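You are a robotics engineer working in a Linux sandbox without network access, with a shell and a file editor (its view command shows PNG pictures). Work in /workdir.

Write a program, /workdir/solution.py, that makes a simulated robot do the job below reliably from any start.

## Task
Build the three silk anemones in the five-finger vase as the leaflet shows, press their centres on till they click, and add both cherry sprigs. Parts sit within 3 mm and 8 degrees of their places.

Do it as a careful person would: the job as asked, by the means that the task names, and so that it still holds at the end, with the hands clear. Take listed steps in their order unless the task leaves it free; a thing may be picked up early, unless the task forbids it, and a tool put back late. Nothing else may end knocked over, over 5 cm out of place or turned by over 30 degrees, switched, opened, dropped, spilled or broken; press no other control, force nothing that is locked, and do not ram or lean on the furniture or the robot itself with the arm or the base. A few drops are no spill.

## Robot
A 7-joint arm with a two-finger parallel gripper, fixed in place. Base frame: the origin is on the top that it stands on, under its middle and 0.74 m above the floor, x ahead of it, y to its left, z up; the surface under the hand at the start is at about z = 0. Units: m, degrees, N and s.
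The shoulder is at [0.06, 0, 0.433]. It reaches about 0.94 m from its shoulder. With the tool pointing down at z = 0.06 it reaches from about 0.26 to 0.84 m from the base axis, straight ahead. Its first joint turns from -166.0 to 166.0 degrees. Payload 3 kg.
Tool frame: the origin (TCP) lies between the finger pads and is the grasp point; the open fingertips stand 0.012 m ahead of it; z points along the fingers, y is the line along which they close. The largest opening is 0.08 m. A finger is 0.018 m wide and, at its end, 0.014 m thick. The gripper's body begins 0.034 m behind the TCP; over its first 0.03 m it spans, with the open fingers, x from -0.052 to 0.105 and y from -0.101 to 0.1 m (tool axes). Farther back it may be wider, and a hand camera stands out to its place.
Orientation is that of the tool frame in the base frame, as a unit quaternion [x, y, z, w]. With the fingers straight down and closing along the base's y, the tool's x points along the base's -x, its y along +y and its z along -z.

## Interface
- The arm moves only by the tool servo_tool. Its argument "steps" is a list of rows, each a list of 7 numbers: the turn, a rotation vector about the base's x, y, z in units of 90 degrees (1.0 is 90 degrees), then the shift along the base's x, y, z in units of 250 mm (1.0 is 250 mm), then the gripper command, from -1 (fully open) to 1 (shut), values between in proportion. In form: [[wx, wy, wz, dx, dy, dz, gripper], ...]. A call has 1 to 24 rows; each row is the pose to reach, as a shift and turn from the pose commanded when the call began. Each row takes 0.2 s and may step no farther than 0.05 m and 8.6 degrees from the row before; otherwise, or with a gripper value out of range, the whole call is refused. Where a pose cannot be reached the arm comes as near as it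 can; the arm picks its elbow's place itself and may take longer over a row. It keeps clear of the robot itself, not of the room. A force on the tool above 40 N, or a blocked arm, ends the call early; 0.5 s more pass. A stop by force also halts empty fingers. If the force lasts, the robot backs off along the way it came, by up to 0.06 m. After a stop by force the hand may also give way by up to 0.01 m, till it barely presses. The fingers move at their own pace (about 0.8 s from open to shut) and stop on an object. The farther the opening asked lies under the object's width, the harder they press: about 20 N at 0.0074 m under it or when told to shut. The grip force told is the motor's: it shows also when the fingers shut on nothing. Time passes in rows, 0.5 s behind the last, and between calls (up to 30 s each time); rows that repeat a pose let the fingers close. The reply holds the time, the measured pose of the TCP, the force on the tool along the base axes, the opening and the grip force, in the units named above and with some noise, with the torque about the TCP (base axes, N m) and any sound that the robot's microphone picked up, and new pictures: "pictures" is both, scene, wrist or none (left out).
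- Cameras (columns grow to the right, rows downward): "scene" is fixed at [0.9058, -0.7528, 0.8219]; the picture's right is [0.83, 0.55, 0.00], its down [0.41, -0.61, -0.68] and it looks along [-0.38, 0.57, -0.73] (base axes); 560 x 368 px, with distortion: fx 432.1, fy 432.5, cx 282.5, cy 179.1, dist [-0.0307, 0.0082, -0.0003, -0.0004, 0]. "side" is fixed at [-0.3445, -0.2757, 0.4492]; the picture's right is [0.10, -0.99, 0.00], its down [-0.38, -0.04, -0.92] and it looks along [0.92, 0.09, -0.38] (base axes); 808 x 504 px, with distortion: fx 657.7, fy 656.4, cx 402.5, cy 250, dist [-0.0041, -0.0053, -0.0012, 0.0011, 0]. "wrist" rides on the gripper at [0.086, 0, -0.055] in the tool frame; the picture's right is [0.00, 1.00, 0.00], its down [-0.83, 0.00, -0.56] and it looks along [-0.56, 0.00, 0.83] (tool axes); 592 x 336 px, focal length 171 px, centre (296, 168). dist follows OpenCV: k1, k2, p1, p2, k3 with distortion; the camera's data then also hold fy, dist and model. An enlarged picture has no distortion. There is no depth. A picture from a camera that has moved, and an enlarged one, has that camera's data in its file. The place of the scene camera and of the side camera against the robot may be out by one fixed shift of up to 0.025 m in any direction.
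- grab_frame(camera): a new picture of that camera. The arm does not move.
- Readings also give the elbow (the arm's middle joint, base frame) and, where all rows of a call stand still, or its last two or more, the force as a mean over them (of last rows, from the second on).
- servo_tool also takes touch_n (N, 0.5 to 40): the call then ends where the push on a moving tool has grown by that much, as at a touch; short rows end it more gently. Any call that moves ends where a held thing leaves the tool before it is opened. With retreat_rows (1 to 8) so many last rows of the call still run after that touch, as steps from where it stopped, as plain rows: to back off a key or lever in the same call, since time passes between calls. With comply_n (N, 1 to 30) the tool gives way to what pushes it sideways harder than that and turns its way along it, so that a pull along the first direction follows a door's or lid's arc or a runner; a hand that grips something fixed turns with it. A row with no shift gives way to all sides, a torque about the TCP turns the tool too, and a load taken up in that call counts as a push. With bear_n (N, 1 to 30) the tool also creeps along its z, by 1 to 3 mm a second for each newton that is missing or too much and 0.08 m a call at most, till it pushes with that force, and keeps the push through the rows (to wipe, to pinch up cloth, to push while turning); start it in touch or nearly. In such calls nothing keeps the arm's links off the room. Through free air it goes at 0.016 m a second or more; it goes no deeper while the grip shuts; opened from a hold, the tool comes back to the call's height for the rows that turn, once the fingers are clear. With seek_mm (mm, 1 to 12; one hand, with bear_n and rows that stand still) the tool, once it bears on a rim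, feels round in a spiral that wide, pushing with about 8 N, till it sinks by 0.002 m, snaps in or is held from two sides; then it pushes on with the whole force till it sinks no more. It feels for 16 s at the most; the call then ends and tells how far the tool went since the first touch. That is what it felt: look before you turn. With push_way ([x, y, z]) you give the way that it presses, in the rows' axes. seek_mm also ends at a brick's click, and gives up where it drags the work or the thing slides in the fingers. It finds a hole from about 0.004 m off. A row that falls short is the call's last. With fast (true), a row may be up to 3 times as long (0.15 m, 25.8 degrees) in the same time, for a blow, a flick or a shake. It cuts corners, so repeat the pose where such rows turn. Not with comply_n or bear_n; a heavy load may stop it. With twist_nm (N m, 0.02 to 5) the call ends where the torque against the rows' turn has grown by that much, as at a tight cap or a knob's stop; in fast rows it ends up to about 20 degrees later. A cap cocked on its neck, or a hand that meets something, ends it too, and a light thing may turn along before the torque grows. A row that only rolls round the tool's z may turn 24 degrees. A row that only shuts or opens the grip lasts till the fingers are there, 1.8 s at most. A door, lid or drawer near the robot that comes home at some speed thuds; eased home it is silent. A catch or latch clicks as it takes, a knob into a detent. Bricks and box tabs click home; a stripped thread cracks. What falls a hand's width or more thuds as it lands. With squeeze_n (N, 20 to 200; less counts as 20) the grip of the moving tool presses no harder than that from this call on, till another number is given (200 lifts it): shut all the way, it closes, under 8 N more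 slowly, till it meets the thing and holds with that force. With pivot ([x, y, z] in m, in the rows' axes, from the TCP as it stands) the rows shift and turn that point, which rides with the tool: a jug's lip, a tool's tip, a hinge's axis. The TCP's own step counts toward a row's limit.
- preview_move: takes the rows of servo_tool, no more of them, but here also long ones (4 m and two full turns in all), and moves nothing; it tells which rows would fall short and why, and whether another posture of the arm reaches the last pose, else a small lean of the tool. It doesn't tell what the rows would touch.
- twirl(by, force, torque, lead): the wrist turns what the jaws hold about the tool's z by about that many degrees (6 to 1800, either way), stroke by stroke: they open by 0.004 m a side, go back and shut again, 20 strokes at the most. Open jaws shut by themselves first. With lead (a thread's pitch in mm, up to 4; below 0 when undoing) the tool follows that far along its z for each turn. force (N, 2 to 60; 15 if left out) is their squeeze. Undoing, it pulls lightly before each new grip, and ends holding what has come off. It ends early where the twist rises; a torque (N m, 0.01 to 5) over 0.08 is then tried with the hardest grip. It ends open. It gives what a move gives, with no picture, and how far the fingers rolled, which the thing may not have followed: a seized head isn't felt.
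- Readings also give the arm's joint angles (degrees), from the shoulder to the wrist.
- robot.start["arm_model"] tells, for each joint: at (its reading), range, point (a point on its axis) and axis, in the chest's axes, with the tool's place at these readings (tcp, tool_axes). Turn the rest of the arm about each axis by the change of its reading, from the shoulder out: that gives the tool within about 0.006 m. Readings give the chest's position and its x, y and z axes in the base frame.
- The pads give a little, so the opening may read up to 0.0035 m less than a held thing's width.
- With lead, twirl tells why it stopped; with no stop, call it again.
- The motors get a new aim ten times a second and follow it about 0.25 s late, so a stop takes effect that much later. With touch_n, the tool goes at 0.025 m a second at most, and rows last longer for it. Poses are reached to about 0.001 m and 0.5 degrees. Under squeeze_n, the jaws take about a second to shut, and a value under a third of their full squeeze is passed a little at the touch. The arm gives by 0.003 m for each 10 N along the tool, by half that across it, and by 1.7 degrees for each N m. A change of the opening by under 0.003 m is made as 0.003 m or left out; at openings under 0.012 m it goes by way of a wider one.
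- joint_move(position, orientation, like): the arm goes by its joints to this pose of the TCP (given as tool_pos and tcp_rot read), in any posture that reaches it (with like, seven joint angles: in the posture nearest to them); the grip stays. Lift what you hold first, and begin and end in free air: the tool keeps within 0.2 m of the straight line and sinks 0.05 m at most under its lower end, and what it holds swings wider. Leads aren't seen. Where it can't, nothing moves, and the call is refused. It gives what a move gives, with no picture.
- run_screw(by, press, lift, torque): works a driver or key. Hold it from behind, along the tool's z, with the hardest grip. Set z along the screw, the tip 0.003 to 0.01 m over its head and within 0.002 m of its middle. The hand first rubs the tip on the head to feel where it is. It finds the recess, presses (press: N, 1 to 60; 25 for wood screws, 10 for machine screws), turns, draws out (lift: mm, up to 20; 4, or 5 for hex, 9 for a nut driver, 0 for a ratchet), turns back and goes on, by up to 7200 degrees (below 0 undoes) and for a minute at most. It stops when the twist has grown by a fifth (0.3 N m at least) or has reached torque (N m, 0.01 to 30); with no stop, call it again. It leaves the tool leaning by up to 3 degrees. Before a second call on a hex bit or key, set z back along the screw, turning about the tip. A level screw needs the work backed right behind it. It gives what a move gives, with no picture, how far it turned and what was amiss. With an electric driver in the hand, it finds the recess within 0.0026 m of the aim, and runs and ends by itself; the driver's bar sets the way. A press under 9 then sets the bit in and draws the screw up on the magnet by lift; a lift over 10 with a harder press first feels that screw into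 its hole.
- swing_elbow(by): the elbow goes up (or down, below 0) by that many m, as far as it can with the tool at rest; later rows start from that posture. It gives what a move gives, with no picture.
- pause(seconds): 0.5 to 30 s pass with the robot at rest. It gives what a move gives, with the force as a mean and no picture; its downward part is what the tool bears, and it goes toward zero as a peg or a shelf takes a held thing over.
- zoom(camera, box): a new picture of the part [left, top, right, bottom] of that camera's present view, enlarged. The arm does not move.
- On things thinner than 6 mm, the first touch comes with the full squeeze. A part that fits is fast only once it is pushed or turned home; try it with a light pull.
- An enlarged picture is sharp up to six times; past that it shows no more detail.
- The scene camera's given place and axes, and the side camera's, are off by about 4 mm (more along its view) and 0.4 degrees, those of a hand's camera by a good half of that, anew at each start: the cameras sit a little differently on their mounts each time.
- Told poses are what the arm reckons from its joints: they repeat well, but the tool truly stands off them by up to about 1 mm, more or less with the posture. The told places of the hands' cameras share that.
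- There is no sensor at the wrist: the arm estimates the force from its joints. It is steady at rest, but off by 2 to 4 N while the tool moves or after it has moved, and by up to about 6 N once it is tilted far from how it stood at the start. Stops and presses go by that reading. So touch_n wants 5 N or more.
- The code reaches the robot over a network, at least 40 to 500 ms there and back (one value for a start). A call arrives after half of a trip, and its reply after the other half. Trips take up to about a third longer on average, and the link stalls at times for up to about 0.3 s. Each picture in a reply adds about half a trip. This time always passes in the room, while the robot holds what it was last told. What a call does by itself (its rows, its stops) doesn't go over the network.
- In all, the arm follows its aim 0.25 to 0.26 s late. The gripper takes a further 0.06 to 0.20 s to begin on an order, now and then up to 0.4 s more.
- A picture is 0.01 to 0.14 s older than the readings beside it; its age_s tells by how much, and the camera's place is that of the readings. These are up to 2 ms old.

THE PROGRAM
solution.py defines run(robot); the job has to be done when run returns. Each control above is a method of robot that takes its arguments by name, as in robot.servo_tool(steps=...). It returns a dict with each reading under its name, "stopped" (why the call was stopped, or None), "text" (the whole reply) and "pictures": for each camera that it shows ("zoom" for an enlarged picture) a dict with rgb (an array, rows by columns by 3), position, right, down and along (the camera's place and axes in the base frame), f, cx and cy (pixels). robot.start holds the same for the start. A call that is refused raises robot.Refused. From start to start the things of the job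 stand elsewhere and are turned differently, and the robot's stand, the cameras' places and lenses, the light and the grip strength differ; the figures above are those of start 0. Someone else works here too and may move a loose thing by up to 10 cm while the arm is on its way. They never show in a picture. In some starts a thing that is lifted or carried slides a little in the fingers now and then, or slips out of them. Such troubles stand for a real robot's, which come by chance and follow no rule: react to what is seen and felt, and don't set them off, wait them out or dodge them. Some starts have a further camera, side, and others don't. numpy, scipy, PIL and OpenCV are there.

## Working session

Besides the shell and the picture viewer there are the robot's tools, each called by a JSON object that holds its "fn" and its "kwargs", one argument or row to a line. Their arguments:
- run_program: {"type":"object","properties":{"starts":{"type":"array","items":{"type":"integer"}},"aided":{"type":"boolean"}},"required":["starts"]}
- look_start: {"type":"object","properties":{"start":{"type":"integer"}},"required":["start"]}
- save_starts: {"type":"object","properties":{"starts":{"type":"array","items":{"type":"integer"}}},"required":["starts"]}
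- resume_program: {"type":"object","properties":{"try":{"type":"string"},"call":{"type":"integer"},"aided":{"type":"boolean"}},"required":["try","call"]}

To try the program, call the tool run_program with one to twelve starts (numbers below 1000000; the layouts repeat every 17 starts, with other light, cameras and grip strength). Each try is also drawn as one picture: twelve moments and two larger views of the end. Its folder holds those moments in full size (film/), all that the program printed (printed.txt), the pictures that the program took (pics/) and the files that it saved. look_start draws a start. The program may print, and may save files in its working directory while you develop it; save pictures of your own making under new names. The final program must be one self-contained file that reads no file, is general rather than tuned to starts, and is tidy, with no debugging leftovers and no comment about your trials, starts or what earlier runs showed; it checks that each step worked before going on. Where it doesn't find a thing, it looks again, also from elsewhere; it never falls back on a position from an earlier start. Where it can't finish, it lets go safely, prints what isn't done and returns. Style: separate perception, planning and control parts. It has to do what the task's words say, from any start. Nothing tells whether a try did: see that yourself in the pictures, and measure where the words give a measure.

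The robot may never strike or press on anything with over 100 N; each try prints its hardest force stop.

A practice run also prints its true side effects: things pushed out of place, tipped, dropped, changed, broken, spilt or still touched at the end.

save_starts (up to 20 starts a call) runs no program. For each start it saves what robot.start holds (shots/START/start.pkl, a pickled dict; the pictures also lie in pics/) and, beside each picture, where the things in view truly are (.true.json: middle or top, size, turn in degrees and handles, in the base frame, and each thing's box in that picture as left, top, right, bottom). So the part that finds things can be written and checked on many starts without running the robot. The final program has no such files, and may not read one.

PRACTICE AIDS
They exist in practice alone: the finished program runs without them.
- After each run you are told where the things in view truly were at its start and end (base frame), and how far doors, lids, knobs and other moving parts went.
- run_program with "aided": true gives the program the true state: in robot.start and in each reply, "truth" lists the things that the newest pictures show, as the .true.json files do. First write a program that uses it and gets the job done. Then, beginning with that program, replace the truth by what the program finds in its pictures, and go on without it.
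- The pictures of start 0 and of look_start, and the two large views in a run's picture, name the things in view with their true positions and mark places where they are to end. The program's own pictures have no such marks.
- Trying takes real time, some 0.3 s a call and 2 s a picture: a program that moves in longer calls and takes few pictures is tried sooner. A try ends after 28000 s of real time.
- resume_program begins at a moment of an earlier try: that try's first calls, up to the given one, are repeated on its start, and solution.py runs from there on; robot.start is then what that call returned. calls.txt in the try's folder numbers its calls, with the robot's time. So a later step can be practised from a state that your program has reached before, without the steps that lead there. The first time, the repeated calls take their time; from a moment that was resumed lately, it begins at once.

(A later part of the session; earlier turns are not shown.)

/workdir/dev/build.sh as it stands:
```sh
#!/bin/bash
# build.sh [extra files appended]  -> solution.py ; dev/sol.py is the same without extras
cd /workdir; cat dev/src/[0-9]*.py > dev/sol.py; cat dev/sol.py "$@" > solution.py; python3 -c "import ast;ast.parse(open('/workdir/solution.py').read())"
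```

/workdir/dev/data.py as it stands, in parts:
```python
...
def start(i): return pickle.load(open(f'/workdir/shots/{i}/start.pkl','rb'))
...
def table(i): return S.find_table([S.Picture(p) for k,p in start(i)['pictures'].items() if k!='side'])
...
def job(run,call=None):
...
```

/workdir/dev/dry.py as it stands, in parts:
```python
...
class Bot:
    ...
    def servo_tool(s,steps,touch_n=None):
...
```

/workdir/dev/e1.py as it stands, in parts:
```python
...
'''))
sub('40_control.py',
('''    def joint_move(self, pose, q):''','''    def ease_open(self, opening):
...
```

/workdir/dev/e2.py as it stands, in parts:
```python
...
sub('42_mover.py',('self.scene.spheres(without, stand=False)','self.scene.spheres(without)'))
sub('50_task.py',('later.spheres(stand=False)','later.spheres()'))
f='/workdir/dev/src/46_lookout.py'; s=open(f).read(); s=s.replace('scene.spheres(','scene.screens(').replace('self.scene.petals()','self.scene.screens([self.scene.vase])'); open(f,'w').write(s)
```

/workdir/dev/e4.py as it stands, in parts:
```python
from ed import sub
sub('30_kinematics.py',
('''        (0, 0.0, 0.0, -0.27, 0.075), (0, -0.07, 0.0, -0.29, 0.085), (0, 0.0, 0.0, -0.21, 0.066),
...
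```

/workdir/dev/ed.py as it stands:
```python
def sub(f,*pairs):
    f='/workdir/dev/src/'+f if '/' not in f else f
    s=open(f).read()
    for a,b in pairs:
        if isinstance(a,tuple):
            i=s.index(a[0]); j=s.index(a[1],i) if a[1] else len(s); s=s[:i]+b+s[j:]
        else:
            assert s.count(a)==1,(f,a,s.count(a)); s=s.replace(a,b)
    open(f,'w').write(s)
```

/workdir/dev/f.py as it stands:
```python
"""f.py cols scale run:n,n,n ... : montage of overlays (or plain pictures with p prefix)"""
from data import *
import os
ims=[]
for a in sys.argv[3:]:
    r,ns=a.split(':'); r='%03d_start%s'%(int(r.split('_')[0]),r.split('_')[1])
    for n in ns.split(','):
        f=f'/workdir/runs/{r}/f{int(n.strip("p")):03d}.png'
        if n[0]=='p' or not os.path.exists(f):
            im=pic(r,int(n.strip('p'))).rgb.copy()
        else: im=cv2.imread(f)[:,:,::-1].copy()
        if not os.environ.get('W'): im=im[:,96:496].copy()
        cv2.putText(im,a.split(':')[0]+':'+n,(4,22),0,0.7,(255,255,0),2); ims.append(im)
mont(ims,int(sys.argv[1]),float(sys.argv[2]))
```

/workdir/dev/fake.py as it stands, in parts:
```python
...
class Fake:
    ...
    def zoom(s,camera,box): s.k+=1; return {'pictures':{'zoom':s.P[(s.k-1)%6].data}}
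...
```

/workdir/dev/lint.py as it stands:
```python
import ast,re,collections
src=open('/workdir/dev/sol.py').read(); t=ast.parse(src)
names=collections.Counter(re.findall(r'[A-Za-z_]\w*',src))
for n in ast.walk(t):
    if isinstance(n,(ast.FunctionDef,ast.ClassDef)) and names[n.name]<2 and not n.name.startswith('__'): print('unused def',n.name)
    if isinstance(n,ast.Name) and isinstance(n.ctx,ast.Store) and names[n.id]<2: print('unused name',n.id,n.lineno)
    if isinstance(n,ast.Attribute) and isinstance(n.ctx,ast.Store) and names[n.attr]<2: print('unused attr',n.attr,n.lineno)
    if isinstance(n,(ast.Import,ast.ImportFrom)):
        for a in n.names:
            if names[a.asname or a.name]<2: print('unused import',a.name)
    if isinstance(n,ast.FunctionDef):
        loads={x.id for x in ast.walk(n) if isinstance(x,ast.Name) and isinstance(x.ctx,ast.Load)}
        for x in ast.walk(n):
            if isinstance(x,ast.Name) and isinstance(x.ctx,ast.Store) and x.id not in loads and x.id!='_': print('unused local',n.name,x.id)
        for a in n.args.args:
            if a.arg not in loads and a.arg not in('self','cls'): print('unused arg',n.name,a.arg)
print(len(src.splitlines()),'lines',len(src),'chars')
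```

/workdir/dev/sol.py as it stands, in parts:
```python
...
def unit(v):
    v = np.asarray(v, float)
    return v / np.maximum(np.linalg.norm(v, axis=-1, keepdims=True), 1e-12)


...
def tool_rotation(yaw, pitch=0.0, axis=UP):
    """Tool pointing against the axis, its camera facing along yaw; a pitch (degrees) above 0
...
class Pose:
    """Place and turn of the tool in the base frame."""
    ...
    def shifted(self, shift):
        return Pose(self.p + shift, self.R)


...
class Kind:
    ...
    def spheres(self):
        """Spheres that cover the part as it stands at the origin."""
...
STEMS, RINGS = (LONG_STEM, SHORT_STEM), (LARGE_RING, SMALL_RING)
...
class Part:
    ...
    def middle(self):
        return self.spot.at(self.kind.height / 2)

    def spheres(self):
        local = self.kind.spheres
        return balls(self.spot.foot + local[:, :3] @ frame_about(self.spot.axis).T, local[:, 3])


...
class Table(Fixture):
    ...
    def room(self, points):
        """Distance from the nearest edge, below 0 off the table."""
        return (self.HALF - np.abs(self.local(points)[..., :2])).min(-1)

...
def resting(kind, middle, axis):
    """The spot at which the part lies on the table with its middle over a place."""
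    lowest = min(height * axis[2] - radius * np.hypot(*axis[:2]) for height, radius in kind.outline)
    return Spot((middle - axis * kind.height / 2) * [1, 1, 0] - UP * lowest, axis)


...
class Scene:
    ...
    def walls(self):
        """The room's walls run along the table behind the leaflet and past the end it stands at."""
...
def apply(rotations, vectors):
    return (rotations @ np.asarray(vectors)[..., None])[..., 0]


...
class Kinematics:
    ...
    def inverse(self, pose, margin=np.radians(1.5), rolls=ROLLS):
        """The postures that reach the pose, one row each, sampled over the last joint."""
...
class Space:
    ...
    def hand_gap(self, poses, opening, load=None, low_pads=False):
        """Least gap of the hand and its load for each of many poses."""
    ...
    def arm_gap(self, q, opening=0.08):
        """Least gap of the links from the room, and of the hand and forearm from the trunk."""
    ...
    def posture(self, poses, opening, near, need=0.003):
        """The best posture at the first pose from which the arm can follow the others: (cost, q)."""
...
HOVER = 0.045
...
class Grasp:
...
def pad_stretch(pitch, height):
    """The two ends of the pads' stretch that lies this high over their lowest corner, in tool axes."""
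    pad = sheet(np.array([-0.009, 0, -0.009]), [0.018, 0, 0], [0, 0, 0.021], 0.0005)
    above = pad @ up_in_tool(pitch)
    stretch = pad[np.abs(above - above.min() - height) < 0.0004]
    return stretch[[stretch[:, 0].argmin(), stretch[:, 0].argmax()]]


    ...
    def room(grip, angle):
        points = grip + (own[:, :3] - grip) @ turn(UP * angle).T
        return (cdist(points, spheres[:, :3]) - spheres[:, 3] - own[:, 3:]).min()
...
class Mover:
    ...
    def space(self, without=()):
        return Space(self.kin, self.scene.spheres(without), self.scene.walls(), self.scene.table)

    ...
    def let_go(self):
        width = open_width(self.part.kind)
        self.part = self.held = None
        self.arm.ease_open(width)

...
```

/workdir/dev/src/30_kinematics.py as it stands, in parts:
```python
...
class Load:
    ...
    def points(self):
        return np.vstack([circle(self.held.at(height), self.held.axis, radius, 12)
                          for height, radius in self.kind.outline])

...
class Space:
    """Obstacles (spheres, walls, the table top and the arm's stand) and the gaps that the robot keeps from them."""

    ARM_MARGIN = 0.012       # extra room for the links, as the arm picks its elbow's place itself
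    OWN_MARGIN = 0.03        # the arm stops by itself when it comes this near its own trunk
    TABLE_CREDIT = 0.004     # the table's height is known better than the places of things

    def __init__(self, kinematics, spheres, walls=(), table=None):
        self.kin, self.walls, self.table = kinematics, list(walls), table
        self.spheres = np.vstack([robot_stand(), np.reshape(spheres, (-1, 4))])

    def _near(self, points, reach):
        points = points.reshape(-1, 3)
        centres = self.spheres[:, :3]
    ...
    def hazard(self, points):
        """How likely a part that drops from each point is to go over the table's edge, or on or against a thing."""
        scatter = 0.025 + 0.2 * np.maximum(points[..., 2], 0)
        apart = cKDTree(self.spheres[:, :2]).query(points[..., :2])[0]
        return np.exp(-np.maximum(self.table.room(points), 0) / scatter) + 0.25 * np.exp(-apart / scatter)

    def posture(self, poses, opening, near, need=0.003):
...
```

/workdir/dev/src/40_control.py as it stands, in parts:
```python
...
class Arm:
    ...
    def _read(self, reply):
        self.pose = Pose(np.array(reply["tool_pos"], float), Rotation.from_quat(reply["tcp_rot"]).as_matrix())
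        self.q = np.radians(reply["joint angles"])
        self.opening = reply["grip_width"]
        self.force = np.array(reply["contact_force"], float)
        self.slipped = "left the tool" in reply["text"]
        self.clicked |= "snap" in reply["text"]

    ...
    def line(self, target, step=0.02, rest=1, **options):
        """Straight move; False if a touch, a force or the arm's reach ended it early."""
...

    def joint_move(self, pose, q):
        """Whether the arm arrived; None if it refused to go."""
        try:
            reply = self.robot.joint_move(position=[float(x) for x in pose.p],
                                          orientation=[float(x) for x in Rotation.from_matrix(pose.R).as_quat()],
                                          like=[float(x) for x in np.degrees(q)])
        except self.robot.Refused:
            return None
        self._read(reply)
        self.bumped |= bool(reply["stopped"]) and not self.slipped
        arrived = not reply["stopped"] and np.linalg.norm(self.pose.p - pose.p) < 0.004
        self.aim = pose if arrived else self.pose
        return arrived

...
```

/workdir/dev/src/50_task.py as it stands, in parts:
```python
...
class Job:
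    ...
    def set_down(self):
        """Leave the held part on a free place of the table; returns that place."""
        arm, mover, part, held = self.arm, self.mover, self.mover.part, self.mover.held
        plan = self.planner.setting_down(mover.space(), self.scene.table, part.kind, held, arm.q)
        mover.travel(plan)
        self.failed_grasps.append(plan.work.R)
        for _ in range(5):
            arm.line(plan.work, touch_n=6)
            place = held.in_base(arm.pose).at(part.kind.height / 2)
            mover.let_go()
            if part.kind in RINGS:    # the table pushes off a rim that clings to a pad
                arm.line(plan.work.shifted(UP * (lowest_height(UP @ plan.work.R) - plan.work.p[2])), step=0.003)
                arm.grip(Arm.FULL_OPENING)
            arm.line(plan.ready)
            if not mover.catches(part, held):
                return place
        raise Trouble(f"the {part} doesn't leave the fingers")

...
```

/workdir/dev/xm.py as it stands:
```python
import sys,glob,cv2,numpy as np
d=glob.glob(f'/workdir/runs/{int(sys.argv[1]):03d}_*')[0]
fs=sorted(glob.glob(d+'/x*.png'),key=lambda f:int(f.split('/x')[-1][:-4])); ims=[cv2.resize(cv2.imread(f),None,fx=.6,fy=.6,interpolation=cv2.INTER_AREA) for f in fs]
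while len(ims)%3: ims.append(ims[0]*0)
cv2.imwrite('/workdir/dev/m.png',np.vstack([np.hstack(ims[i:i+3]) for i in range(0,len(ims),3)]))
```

View /workdir/dev/m.png

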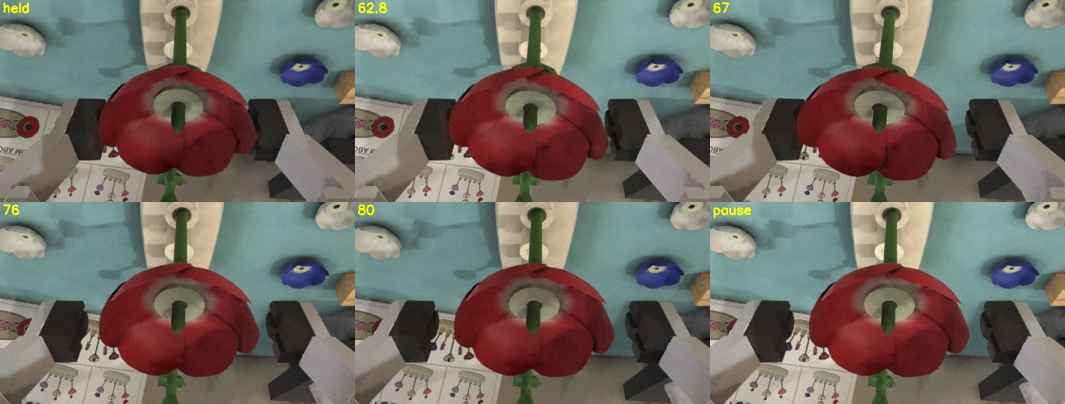

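```bash
cd /workdir; cat > solution.py <<'E'
import numpy as np, cv2
def run(robot):
    n=[0]
    def shot(tag):
        r=robot.zoom(camera="wrist",box=[176,150,416,286]); im=np.array(r["pictures"]["zoom"]["rgb"])
        cv2.putText(im,tag,(4,20),0,0.7,(255,255,0),2); cv2.imwrite(f"x{n[0]}.png",im[:,:,::-1]); n[0]+=1
    def op(ws,d=(0,0,0)):
        r=robot.servo_tool(steps=[[0]*3+[float(x)/0.25 for x in d]+[float(1-2*w/0.08)] for w in ws]); print(r["grip_width"],r["contact_force"],r["tool_pos"]); return r
    r=op([*np.linspace(0.0585,0.076,5)[1:],0.076]); shot("76")
    op([0.08,0.08]); shot("80")
    from scipy.spatial.transform import Rotation as Ro
    y=Ro.from_quat(r["tcp_rot"]).as_matrix()[:,1]
    op([0.08,0.08],-y*0.003); shot("left 3")
    op([0.08,0.08],y*0.003); shot("back")
E
```

```text
(no output)
```

{"fn": "resume_program", "kwargs": {
  "try": "074_start193",
  "call": 286
}}

```text
start 193: the program ran to its end; ended at 415 s after 8 calls; force stops 0; side effects: none; picture: runs/076_start193/film.png
truly, at the start (base frame, m): five-finger vase middle [0.36, -0.308, 0.04], turned -93.0 degrees; short flower stem middle [-0.067, -0.206, 0.065], turned 7.0 degrees; calyx middle [0.306, -0.057, 0.005], turned -26.0 degrees; large petal ring middle [0.62, -0.384, 0.009], turned 157.0 degrees; small petal ring middle [0.702, -0.188, 0.008], turned 69.0 degrees; long flower stem middle [0.064, -0.189, 0.083], turned 7.0 degrees; calyx middle [-0.16, -0.267, 0.005], turned -148.0 degrees; large petal ring middle [0.557, -0.27, 0.009], turned -47.0 degrees; small petal ring middle [0.202, -0.333, 0.008], turned -43.0 degrees; short flower stem middle [-0.023, -0.2, 0.065], turned 7.0 degrees; calyx middle [0.129, -0.357, 0.005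], turned 97.0 degrees; large petal ring middle [0.196, -0.216, 0.009], turned -28.0 degrees; small petal ring middle [0.759, -0.309, 0.008], turned -6.0 degrees; cherry blossom sprig middle [0.108, -0.183, 0.063], turned 7.0 degrees; cherry blossom sprig middle [0.021, -0.194, 0.063], turned 7.0 degrees; flower centre middle [0.186, -0.085, 0.01], turned 162.0 degrees
truly, at the end (base frame, m): five-finger vase middle [0.36, -0.308, 0.04], turned -93.0 degrees; short flower stem middle [0.355, -0.401, 0.106], turned 87.0 degrees; calyx middle [0.363, -0.309, 0.182], turned -79.0 degrees; large petal ring middle [0.354, -0.416, 0.155], turned 121.0 degrees; small petal ring middle [0.702, -0.188, 0.008], turned 69.0 degrees; long flower stem middle [0.361, -0.308, 0.126], turned 57.0 degrees; calyx middle [0.366, -0.205, 0.142], turned -90.0 degrees; large petal ring middle [0.557, -0.27, 0.009], turned -47.0 degrees; small petal ring middle [0.202, -0.333, 0.008], turned -43.0 degrees; short flower stem middle [0.365, -0.216, 0.106], turned 97.0 degrees; calyx middle [0.354, -0.412, 0.142], turned 88.0 degrees; large petal ring middle [0.196, -0.216, 0.009], turned -28.0 degrees; small petal ring middle [0.759, -0.309, 0.008], turned -6.0 degrees; cherry blossom sprig middle [0.108, -0.183, 0.063], turned 7.0 degrees; cherry blossom sprig middle [0.021, -0.195, 0.063], turned 7.0 degrees; flower centre middle [0.118, -0.415, 0.01], turned 59.0 degrees
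0.0762 [-1.2, 1.0, -0.4] [0.3533, -0.416, 0.1632]
0.0797 [-1.0, 1.0, -0.7] [0.3529, -0.4159, 0.163]
0.0801 [0.1, 0.4, -0.7] [0.3561, -0.416, 0.1642]
0.0801 [0.3, 0.2, -0.7] [0.3532, -0.4161, 0.164]
```

```bash
cd /workdir; python3 dev/xm.py 76
```

```text
(no output)
```

View /workdir/dev/m.png

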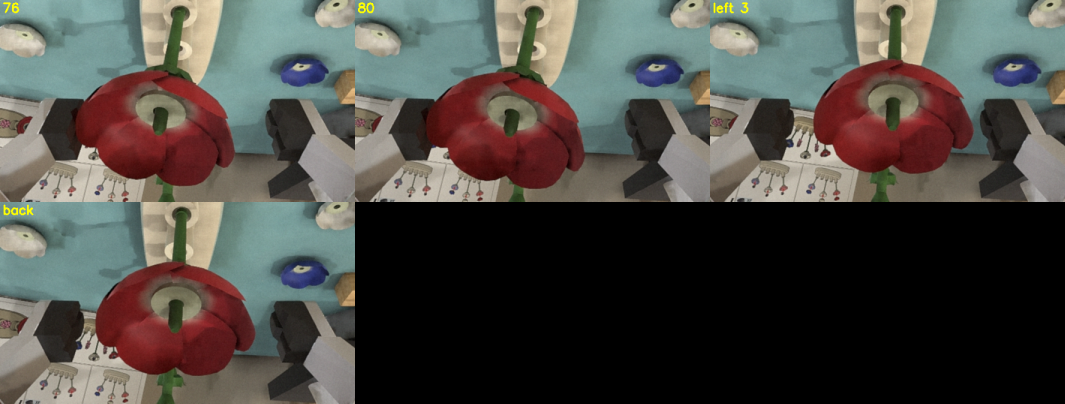

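```bash
cd /workdir; cat > solution.py <<'E'
import numpy as np, cv2
def run(robot):
    n=[0]
    def shot(tag):
        r=robot.zoom(camera="wrist",box=[176,150,416,286]); im=np.array(r["pictures"]["zoom"]["rgb"])
        cv2.putText(im,tag,(4,20),0,0.7,(255,255,0),2); cv2.imwrite(f"x{n[0]}.png",im[:,:,::-1]); n[0]+=1
    def op(ws,d=(0,0,0)):
        r=robot.servo_tool(steps=[[0]*3+[float(x)/0.25 for x in d]+[float(1-2*w/0.08)] for w in ws]); print(r["grip_width"],r["contact_force"],r["tool_pos"]); return r
    r=op([*np.linspace(0.0585,0.076,5)[1:],0.076]); shot("76")
    for t in (1,2,4):
        r=robot.pause(seconds=t); print(r["contact_force"]); shot(f"pause {t}")
    from scipy.spatial.transform import Rotation as Ro
    z=Ro.from_quat(r["tcp_rot"]).as_matrix()[:,2]
    op([0.076,0.076],z*0.002); shot("down 2")
    op([0.076,0.076],z*0.002); shot("down 4")
E
```

```text
(no output)
```

{"fn": "resume_program", "kwargs": {
  "try": "074_start193",
  "call": 286
}}

```text
start 193: the program ran to its end; ended at 424 s after 12 calls; force stops 0; side effects: none; picture: runs/077_start193/film.png
truly, at the start (base frame, m): five-finger vase middle [0.36, -0.308, 0.04], turned -93.0 degrees; short flower stem middle [-0.067, -0.206, 0.065], turned 7.0 degrees; calyx middle [0.306, -0.057, 0.005], turned -26.0 degrees; large petal ring middle [0.62, -0.384, 0.009], turned 157.0 degrees; small petal ring middle [0.702, -0.188, 0.008], turned 69.0 degrees; long flower stem middle [0.064, -0.189, 0.083], turned 7.0 degrees; calyx middle [-0.16, -0.267, 0.005], turned -148.0 degrees; large petal ring middle [0.557, -0.27, 0.009], turned -47.0 degrees; small petal ring middle [0.202, -0.333, 0.008], turned -43.0 degrees; short flower stem middle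 [-0.023, -0.2, 0.065], turned 7.0 degrees; calyx middle [0.129, -0.357, 0.005], turned 97.0 degrees; large petal ring middle [0.196, -0.216, 0.009], turned -28.0 degrees; small petal ring middle [0.759, -0.309, 0.008], turned -6.0 degrees; cherry blossom sprig middle [0.108, -0.183, 0.063], turned 7.0 degrees; cherry blossom sprig middle [0.021, -0.194, 0.063], turned 7.0 degrees; flower centre middle [0.186, -0.085, 0.01], turned 162.0 degrees
truly, at the end (base frame, m): five-finger vase middle [0.36, -0.308, 0.04], turned -93.0 degrees; short flower stem middle [0.355, -0.401, 0.106], turned 87.0 degrees; calyx middle [0.359, -0.309, 0.182], turned -74.0 degrees; large petal ring middle [0.353, -0.416, 0.155], turned 117.0 degrees; small petal ring middle [0.702, -0.188, 0.008], turned 69.0 degrees; long flower stem middle [0.36, -0.308, 0.126], turned 59.0 degrees; calyx middle [0.366, -0.205, 0.142], turned -91.0 degrees; large petal ring middle [0.557, -0.27, 0.009], turned -47.0 degrees; small petal ring middle [0.202, -0.333, 0.008], turned -43.0 degrees; short flower stem middle [0.365, -0.216, 0.106], turned 98.0 degrees; calyx middle [0.353, -0.412, 0.142], turned 87.0 degrees; large petal ring middle [0.196, -0.216, 0.009], turned -28.0 degrees; small petal ring middle [0.759, -0.309, 0.008], turned -6.0 degrees; cherry blossom sprig middle [0.108, -0.183, 0.063], turned 7.0 degrees; cherry blossom sprig middle [0.021, -0.195, 0.063], turned 7.0 degrees; flower centre middle [0.118, -0.415, 0.01], turned 59.0 degrees
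0.0762 [-1.2, 1.0, -0.4] [0.3533, -0.416, 0.1632]
[-1.2, 0.8, -0.4]
[0.5, 0.6, 0.1]
[0.6, 0.6, 0.0]
0.0763 [0.4, 0.1, 0.5] [0.3535, -0.4159, 0.1615]
0.0763 [0.5, -0.2, 0.2] [0.3532, -0.415, 0.1606]
```

```bash
cd /workdir; python3 dev/xm.py 77
```

```text
(no output)
```

View /workdir/dev/m.png

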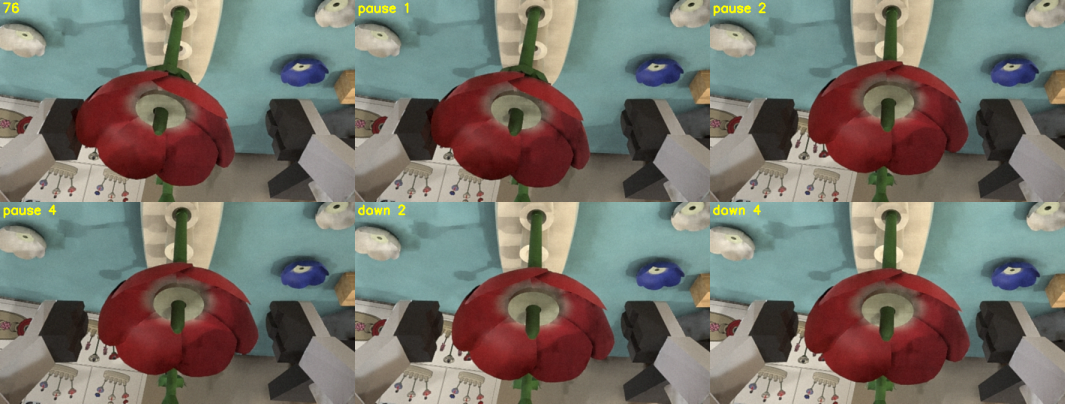

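```bash
cd /workdir; cat > solution.py <<'E'
import numpy as np, cv2
def run(robot):
    n=[0]
    def shot(tag):
        r=robot.zoom(camera="wrist",box=[176,150,416,286]); im=np.array(r["pictures"]["zoom"]["rgb"])
        cv2.putText(im,tag,(4,20),0,0.7,(255,255,0),2); cv2.imwrite(f"x{n[0]}.png",im[:,:,::-1]); n[0]+=1
    def op(ws,d=(0,0,0)):
        r=robot.servo_tool(steps=[[0]*3+[float(x)/0.25 for x in d]+[float(1-2*w/0.08)] for w in ws]); print(r["grip_width"],r["contact_force"]); return r
    w=robot.start["grip_width"]; W=0.076 if w>0.05 else 0.061
    r=op([*np.linspace(w,W,max(2,int((W-w)/0.004)+1))[1:],W]); shot("open")
    for t in (2,2,4,4,8):
        r=robot.pause(seconds=t); print(r["contact_force"]); shot(f"pause {t}")
E
sed -n 360,367p runs/056_start118/calls.txt | tr '\n' ' '; echo; sed -n 301,308p runs/068_start160/calls.txt| tr '\n' ' '; echo; sed -n 525,532p runs/073_start182/calls.txt| tr '\n' ' '
```

```text
360 573.0 s zoom 361 575.4 s servo_tool 362 575.8 s zoom 363 578.3 s servo_tool 364 580.1 s servo_tool 365 580.5 s zoom 366 582.7 s servo_tool 367 585.1 s joint_move 
301 391.2 s zoom 302 393.1 s servo_tool 303 393.3 s zoom 304 395.4 s servo_tool 305 396.8 s servo_tool 306 396.9 s zoom 307 398.7 s servo_tool 308 401.3 s joint_move 
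525 863.1 s zoom 526 865.0 s servo_tool 527 865.5 s zoom 528 868.1 s servo_tool 529 870.0 s servo_tool 530 870.4 s zoom 531 872.8 s servo_tool 532 875.4 s joint_move 
```

{"fn": "resume_program", "kwargs": {
  "try": "056_start118",
  "call": 362
}}

```text
start 118: the program ran to its end; ended at 607 s after 12 calls; force stops 0; side effects: fl white outer is still touched; picture: runs/078_start118/film.png
truly, at the start (base frame, m): five-finger vase middle [0.485, 0.23, 0.04], turned -128.0 degrees; short flower stem middle [0.178, 0.106, 0.065], turned 41.0 degrees; calyx middle [0.291, 0.369, 0.005], turned 99.0 degrees; large petal ring middle [0.752, 0.411, 0.009], turned 48.0 degrees; small petal ring middle [0.684, 0.273, 0.008], turned -66.0 degrees; long flower stem middle [0.277, 0.193, 0.083], turned 41.0 degrees; calyx middle [0.314, 0.052, 0.005], turned -118.0 degrees; large petal ring middle [0.365, 0.296, 0.009], turned 8.0 degrees; small petal ring middle [0.612, 0.161, 0.008], turned 47.0 degrees; short flower stem middle [0.211, 0.135, 0.065], turned 41.0 degrees; calyx middle [0.308, -0.071, 0.005], turned 52.0 degrees; large petal ring middle [0.613, 0.506, 0.009], turned 91.0 degrees; small petal ring middle [0.58, 0.382, 0.008], turned -7.0 degrees; cherry blossom sprig middle [0.311, 0.222, 0.063], turned 41.0 degrees; cherry blossom sprig middle [0.244, 0.164, 0.063], turned 41.0 degrees; flower centre middle [0.475, 0.099, 0.01], turned -149.0 degrees
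truly, at the end (base frame, m): five-finger vase middle [0.485, 0.23, 0.04], turned -128.0 degrees; short flower stem middle [0.543, 0.303, 0.106], turned 34.0 degrees; calyx middle [0.421, 0.148, 0.142], turned 100.0 degrees; large petal ring middle [0.418, 0.145, 0.155], turned -69.0 degrees; small petal ring middle [0.684, 0.273, 0.008], turned -66.0 degrees; long flower stem middle [0.485, 0.233, 0.127], turned -8.0 degrees; calyx middle [0.549, 0.311, 0.142], turned -100.0 degrees; large petal ring middle [0.485, 0.237, 0.2], turned -7.0 degrees; small petal ring middle [0.612, 0.161, 0.008], turned 47.0 degrees; short flower stem middle [0.428, 0.157, 0.106], turned 21.0 degrees; calyx middle [0.485, 0.235, 0.183], turned 89.0 degrees; large petal ring middle [0.551, 0.314, 0.156], turned 51.0 degrees; small petal ring middle [0.58, 0.382, 0.008], turned -7.0 degrees; cherry blossom sprig middle [0.311, 0.222, 0.063], turned 41.0 degrees; cherry blossom sprig middle [0.244, 0.164, 0.063], turned 41.0 degrees; flower centre middle [0.475, 0.099, 0.01], turned -149.0 degrees
0.076 [-0.7, -1.0, 0.1]
[-0.7, -0.7, 0.2]
[-0.7, -0.5, 0.2]
[-0.6, -0.4, 0.2]
[-0.7, -0.2, 0.3]
[-0.6, -0.2, 0.3]
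```

{"fn": "resume_program", "kwargs": {
  "try": "068_start160",
  "call": 303
}}

```text
start 160: the program ran to its end; ended at 420 s after 12 calls; force stops 0; side effects: fl blue outer is still touched; picture: runs/079_start160/film.png
truly, at the start (base frame, m): five-finger vase middle [0.379, -0.204, 0.04], turned 11.0 degrees; short flower stem middle [0.028, -0.207, 0.065], turned 5.0 degrees; calyx middle [0.217, -0.377, 0.005], turned 62.0 degrees; large petal ring middle [0.55, -0.301, 0.009], turned 158.0 degrees; small petal ring middle [0.43, -0.317, 0.008], turned -92.0 degrees; long flower stem middle [0.159, -0.195, 0.083], turned 5.0 degrees; calyx middle [0.532, -0.215, 0.005], turned 90.0 degrees; large petal ring middle [0.819, -0.333, 0.009], turned 98.0 degrees; small petal ring middle [0.709, -0.339, 0.008], turned -122.0 degrees; short flower stem middle [0.071, -0.203, 0.065], turned 5.0 degrees; calyx middle [0.228, -0.303, 0.005], turned -101.0 degrees; large petal ring middle [0.456, -0.09, 0.009], turned -132.0 degrees; small petal ring middle [0.673, -0.132, 0.008], turned 64.0 degrees; cherry blossom sprig middle [0.203, -0.191, 0.063], turned 5.0 degrees; cherry blossom sprig middle [0.115, -0.199, 0.063], turned 5.0 degrees; flower centre middle [0.234, -0.064, 0.01], turned 138.0 degrees
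truly, at the end (base frame, m): five-finger vase middle [0.379, -0.204, 0.04], turned 11.0 degrees; short flower stem middle [0.288, -0.221, 0.106], turned 121.0 degrees; calyx middle [0.476, -0.185, 0.144], turned 73.0 degrees; large petal ring middle [0.273, -0.224, 0.156], turned 159.0 degrees; small petal ring middle [0.43, -0.317, 0.008], turned -92.0 degrees; long flower stem middle [0.379, -0.204, 0.126], turned 17.0 degrees; calyx middle [0.277, -0.223, 0.142], turned 51.0 degrees; large petal ring middle [0.819, -0.333, 0.009], turned 98.0 degrees; small petal ring middle [0.709, -0.339, 0.008], turned -122.0 degrees; short flower stem middle [0.467, -0.187, 0.107], turned 101.0 degrees; calyx middle [0.379, -0.205, 0.182], turned -102.0 degrees; large petal ring middle [0.478, -0.185, 0.161], turned -120.0 degrees; small petal ring middle [0.673, -0.132, 0.008], turned 64.0 degrees; cherry blossom sprig middle [0.203, -0.191, 0.063], turned 5.0 degrees; cherry blossom sprig middle [0.115, -0.199, 0.063], turned 5.0 degrees; flower centre middle [0.234, -0.064, 0.01], turned 138.0 degrees
0.0756 [2.4, -1.0, -0.5]
[1.9, -0.7, -0.4]
[2.3, -0.7, -0.5]
[2.0, -0.7, -0.2]
[2.0, -0.5, 0.0]
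[1.8, -0.7, 0.1]
```

{"fn": "resume_program", "kwargs": {
  "try": "073_start182",
  "call": 527
}}

```text
start 182: the program ran to its end; ended at 897 s after 12 calls; force stops 0; side effects: fl white inner is still touched; picture: runs/080_start182/film.png
truly, at the start (base frame, m): five-finger vase middle [0.394, -0.004, 0.04], turned -79.0 degrees; short flower stem middle [0.066, -0.169, 0.065], turned -6.0 degrees; calyx middle [0.233, -0.265, 0.005], turned 31.0 degrees; large petal ring middle [0.76, -0.308, 0.009], turned -168.0 degrees; small petal ring middle [0.532, -0.364, 0.008], turned -27.0 degrees; long flower stem middle [0.197, -0.183, 0.083], turned -6.0 degrees; calyx middle [0.3, -0.049, 0.005], turned 120.0 degrees; large petal ring middle [0.605, -0.223, 0.009], turned -90.0 degrees; small petal ring middle [0.859, -0.165, 0.008], turned 72.0 degrees; short flower stem middle [0.11, -0.174, 0.065], turned -6.0 degrees; calyx middle [0.428, -0.216, 0.005], turned 77.0 degrees; large petal ring middle [0.702, -0.198, 0.009], turned 120.0 degrees; small petal ring middle [0.607, -0.298, 0.008], turned -11.0 degrees; cherry blossom sprig middle [0.241, -0.187, 0.063], turned -6.0 degrees; cherry blossom sprig middle [0.153, -0.178, 0.063], turned -6.0 degrees; flower centre middle [0.343, -0.338, 0.01], turned -145.0 degrees
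truly, at the end (base frame, m): five-finger vase middle [0.394, -0.004, 0.04], turned -79.0 degrees; short flower stem middle [0.411, -0.095, 0.106], turned 82.0 degrees; calyx middle [0.413, -0.106, 0.142], turned 16.0 degrees; large petal ring middle [0.414, -0.109, 0.156], turned 163.0 degrees; small petal ring middle [0.414, -0.11, 0.159], turned -29.0 degrees; long flower stem middle [0.393, -0.002, 0.126], turned 41.0 degrees; calyx middle [0.394, 0.0, 0.182], turned 173.0 degrees; large petal ring middle [0.393, 0.0, 0.196], turned -65.0 degrees; small petal ring middle [0.393, 0.003, 0.209], turned -31.0 degrees; short flower stem middle [0.376, 0.087, 0.106], turned 11.0 degrees; calyx middle [0.374, 0.098, 0.142], turned 109.0 degrees; large petal ring middle [0.373, 0.102, 0.155], turned 179.0 degrees; small petal ring middle [0.373, 0.103, 0.158], turned 67.0 degrees; cherry blossom sprig middle [0.241, -0.187, 0.063], turned -6.0 degrees; cherry blossom sprig middle [0.153, -0.178, 0.063], turned -6.0 degrees; flower centre middle [0.343, -0.338, 0.01], turned -145.0 degrees
0.0609 [0.3, -1.6, -0.8]
[0.4, -1.7, -0.8]
[0.5, -1.5, -0.8]
[0.3, -1.7, -0.8]
[0.3, -1.6, -1.0]
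[0.2, -1.4, -0.8]
```

```bash
cd /workdir; for r in 78 79 80; do python3 dev/xm.py $r; cp dev/m.png dev/m$r.png; done; python3 -c "
import cv2,numpy as np
cv2.imwrite('dev/m.png',cv2.resize(np.vstack([cv2.imread(f'dev/m{r}.png') for r in (78,79,80)]),None,fx=.75,fy=.75,interpolation=cv2.INTER_AREA))"
```

```text
(no output)
```

View /workdir/dev/m.png

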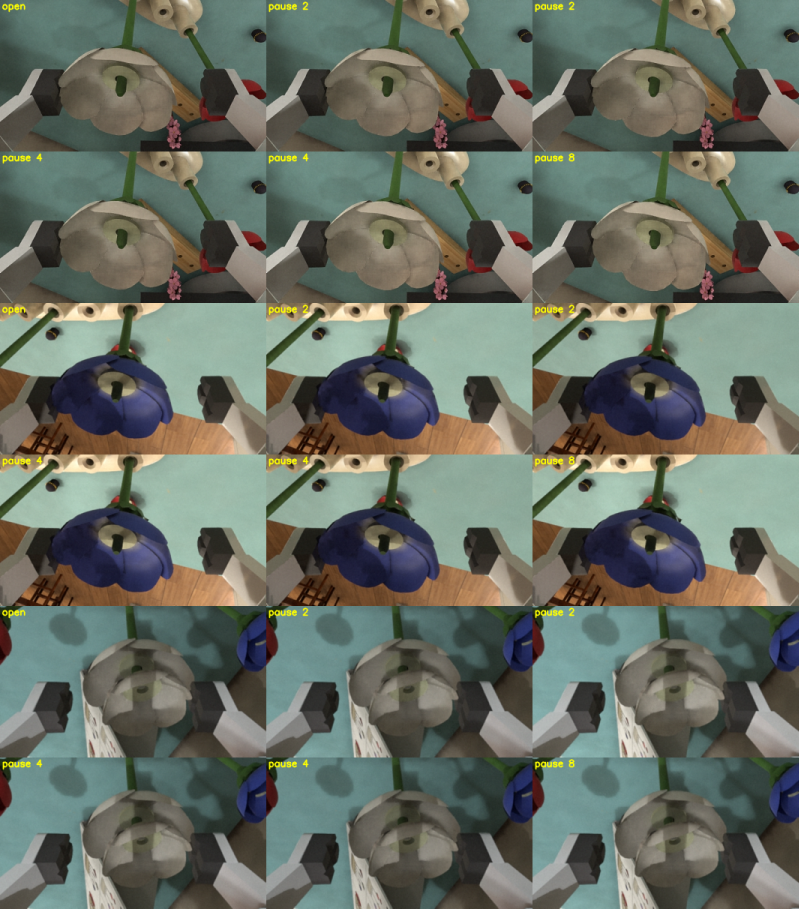

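```bash
cd /workdir/dev; python3 - <<'E'
from ed import sub
sub('40_control.py',
("""    def joint_move(self, pose, q):
""","""    def pause(self, seconds):
        self._read(self.robot.pause(seconds=seconds))

    def joint_move(self, pose, q):
"""))
sub('50_task.py',
("""        mover.let_go()
        arm.line(arm.aim.shifted(part.spot.axis * HOVER), step=0.015)
""","""        mover.let_go()
        if part.kind in RINGS:    # the pin slowly draws off a rim that clings to a pad
            arm.pause(6.0)
        arm.line(arm.aim.shifted(part.spot.axis * HOVER), step=0.015)
"""))
E
cd ..; dev/build.sh dev/dbg.py; cd dev; cat > t5.py <<'E'
from data import *
j=job('074_start192',416); s=j.scene
p=[q for q in s.loose if q.kind is S.SMALL_RING and q.colour=='blue'][0]
p.spot=S.resting(p.kind,np.array([0.774,0.408,0.008]),-S.UP)
print(s.leaflet,s.walls(),s.table.room(p.middle),[ (str(q),q.middle.round(3)) for q in s.loose])
sp=j.mover.space([p])
d=np.linalg.norm(sp.spheres[:,:3]-p.middle,axis=1)-sp.spheres[:,3]; print('nearest',d.min(),sp.spheres[d.argmin()])
for pitch in (-60,-55,-50,-45,-35,0,20):
    R=S.tool_rotation(S.YAWS,pitch)
    m=S.pad_stretch(pitch,0.002).mean(0)
    work=S.Pose(p.middle*[1,1,0]+[0,0,.003]-S.apply(R,m),R)
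    g=sp.hand_gap(work,0.061,low_pads=True)
    ik=[len(j.mover.kin.inverse(S.Pose(work.p[i],R[i]))) for i in range(36)]
    print(pitch,' '.join(f'{i*10}:{g[i]*1e3:.0f}/{ik[i]}' for i in range(36) if ik[i]))
E
python3 t5.py; python3 f.py 2 0.8 74_192:p90,p91
```

```text
Leaflet(middle=array([0.51200462, 0.642913  , 0.        ]), yaw=np.float64(0.7226351517756472)) [(array([0.13037305, 0.59503583, 0.        ]), array([ 0.69757425, -0.71651251, -0.        ])), (array([0.85458741, 0.81163119, 0.        ]), array([-0.71651251, -0.69757425, -0.        ]))] 0.11700890492913543 [('centre', array([0.244, 0.308, 0.01 ])), ('white small ring', array([0.338, 0.279, 0.008])), ('centre', array([0.214, 0.287, 0.01 ])), ('centre', array([ 0.326, -0.089,  0.01 ])), ('blue small ring', array([0.774, 0.408, 0.008])), ('sprig', array([0.256, 0.127, 0.063])), ('sprig', array([0.333, 0.171, 0.063]))]
nearest 0.1352369729769805 [0.61208276 0.34477556 0.02       0.039     ]
-60 160:-0/5 170:-2/9 180:-7/12 190:-6/13 200:-12/14 220:-12/19 230:-2/13 240:0/12 250:-1/7 260:0/3
-55 160:0/4 170:0/11 180:-2/18 190:-3/17 200:-4/25 210:-3/23 220:-5/15 230:0/15 240:0/14 250:0/8 260:0/2
-50 160:7/5 170:7/16 180:7/24 190:4/40 200:-0/63 210:2/27 220:0/35 230:6/18 240:7/16 250:6/11 260:7/3
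-45 160:13/10 170:13/18 180:13/26 190:13/37 200:6/47 210:10/20 220:8/21 230:6/16 240:13/14 250:13/10 260:13/3
-35 170:18/13 180:18/21 190:18/23 200:15/21 210:18/15 220:18/11 230:16/5 240:18/5 250:18/5
0 
20 10:16/2 20:17/8 30:17/10 40:19/8
```

View /workdir/dev/m.png

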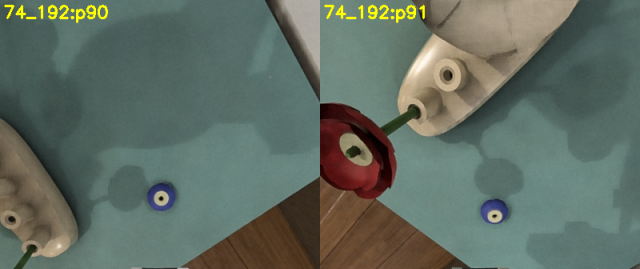

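```bash
cd /workdir/dev; cat >> t5.py <<'E'
print('arm gaps')
for pitch in (-54,-48,-45,-40,-35,-30,-25,-20,10,15,20,27):
    R=S.tool_rotation(S.YAWS,pitch)
    m=S.pad_stretch(pitch,0.002).mean(0)
    work=S.Pose(p.middle*[1,1,0]+[0,0,.003]-S.apply(R,m),R)
    out=[]
    for i in range(36):
        w=S.Pose(work.p[i],R[i]); q=j.mover.kin.inverse(w)
        if len(q):
            r=w.shifted(S.unit(S.UP-R[i][:,2])*S.HOVER)
            po=sp.posture([r,w],0.061,j.arm.q); po2=sp.posture([r,w],0.061,j.arm.q,need=-0.05)
            out.append(f'{i*10}:{sp.arm_gap(q,0.061).max()*1e3:.0f}/{po and round(po[0],1)}/{po2 and round(po2[0],1)}')
    print(pitch,' '.join(out))
E
python3 t5.py | sed -n '/arm gaps/,$p'
```

```text
arm gaps
-54 160:-58/None/None 170:-37/None/None 180:-49/None/None 190:-61/None/None 200:-45/None/None 210:-53/None/None 220:-55/None/None 230:-64/None/None 240:-62/None/None 250:-60/None/None 260:-50/None/None
-48 160:-51/None/None 170:-39/None/None 180:-50/None/None 190:-50/None/None 200:-45/None/None 210:-55/None/None 220:-59/None/None 230:-66/None/None 240:-55/None/None 250:-61/None/None 260:-54/None/None
-45 160:-55/None/None 170:-43/None/None 180:-51/None/None 190:-52/None/None 200:-47/None/None 210:-54/None/None 220:-60/None/None 230:-49/None/None 240:-61/None/None 250:-62/None/None 260:-57/None/None
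-40 160:-56/None/None 170:-51/None/None 180:-48/None/None 190:-48/None/None 200:-50/None/None 210:-54/None/None 220:-60/None/None 230:-60/None/None 240:-66/None/None 250:-61/None/None 260:-57/None/None
-35 170:-54/None/None 180:-53/None/None 190:-52/None/None 200:-53/None/None 210:-58/None/None 220:-63/None/None 230:-64/None/None 240:-66/None/None 250:-60/None/None
-30 170:-48/None/None 180:-51/None/None 190:-49/None/None 200:-50/None/None 210:-55/None/None 220:-63/None/None 230:-66/None/None 240:-63/None/None 250:-53/None/None
-25 180:-44/None/None 190:-44/None/None 200:-45/None/None 210:-50/None/None 220:-62/None/None 230:-65/None/None
-20 200:-54/None/None 210:-55/None/None 220:-54/None/None
10 
15 
20 10:-55/None/None 20:-54/None/None 30:-55/None/None 40:-54/None/None
27 0:-46/None/None 10:-46/None/None 20:-44/None/None 30:-47/None/None 40:-50/None/None 50:-62/None/None 60:-59/None/None 70:-52/None/None 350:-45/None/None
```

```bash
cd /workdir/dev; python3 - <<'E'
from ed import sub
sub('30_kinematics.py',
('''        """How likely a part that drops from each point is to go over the table's edge, or on or against a thing."""
        scatter = 0.025 + 0.2 * np.maximum(points[..., 2], 0)
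        apart = cKDTree(self.spheres[:, :2]).query(points[..., :2])[0]
        return np.exp(-np.maximum(self.table.room(points), 0) / scatter) + 0.25 * np.exp(-apart / scatter)
''','''        """How likely a part that drops from each point is to leave the table or the arm's reach, or to hit a thing."""
        scatter = 0.025 + 0.2 * np.maximum(points[..., 2], 0)
        apart = cKDTree(self.spheres[:, :2]).query(points[..., :2])[0]
        spare = self.REACH - np.linalg.norm((points - self.kin.shoulder)[..., :2], axis=-1)
        room = np.maximum(np.minimum(self.table.room(points), spare), 0)
        return np.exp(-room / scatter) + 0.25 * np.exp(-apart / scatter)
'''),
("""    TABLE_CREDIT = 0.004 ""","""    REACH = 0.87             # on the table, from under the shoulder
    TABLE_CREDIT = 0.004 """))
E
cd ..; dev/build.sh dev/dbg.py; awk 'length>120' dev/src/*.py; python3 dev/lint.py
```

```text
2901 lines 144375 chars
```

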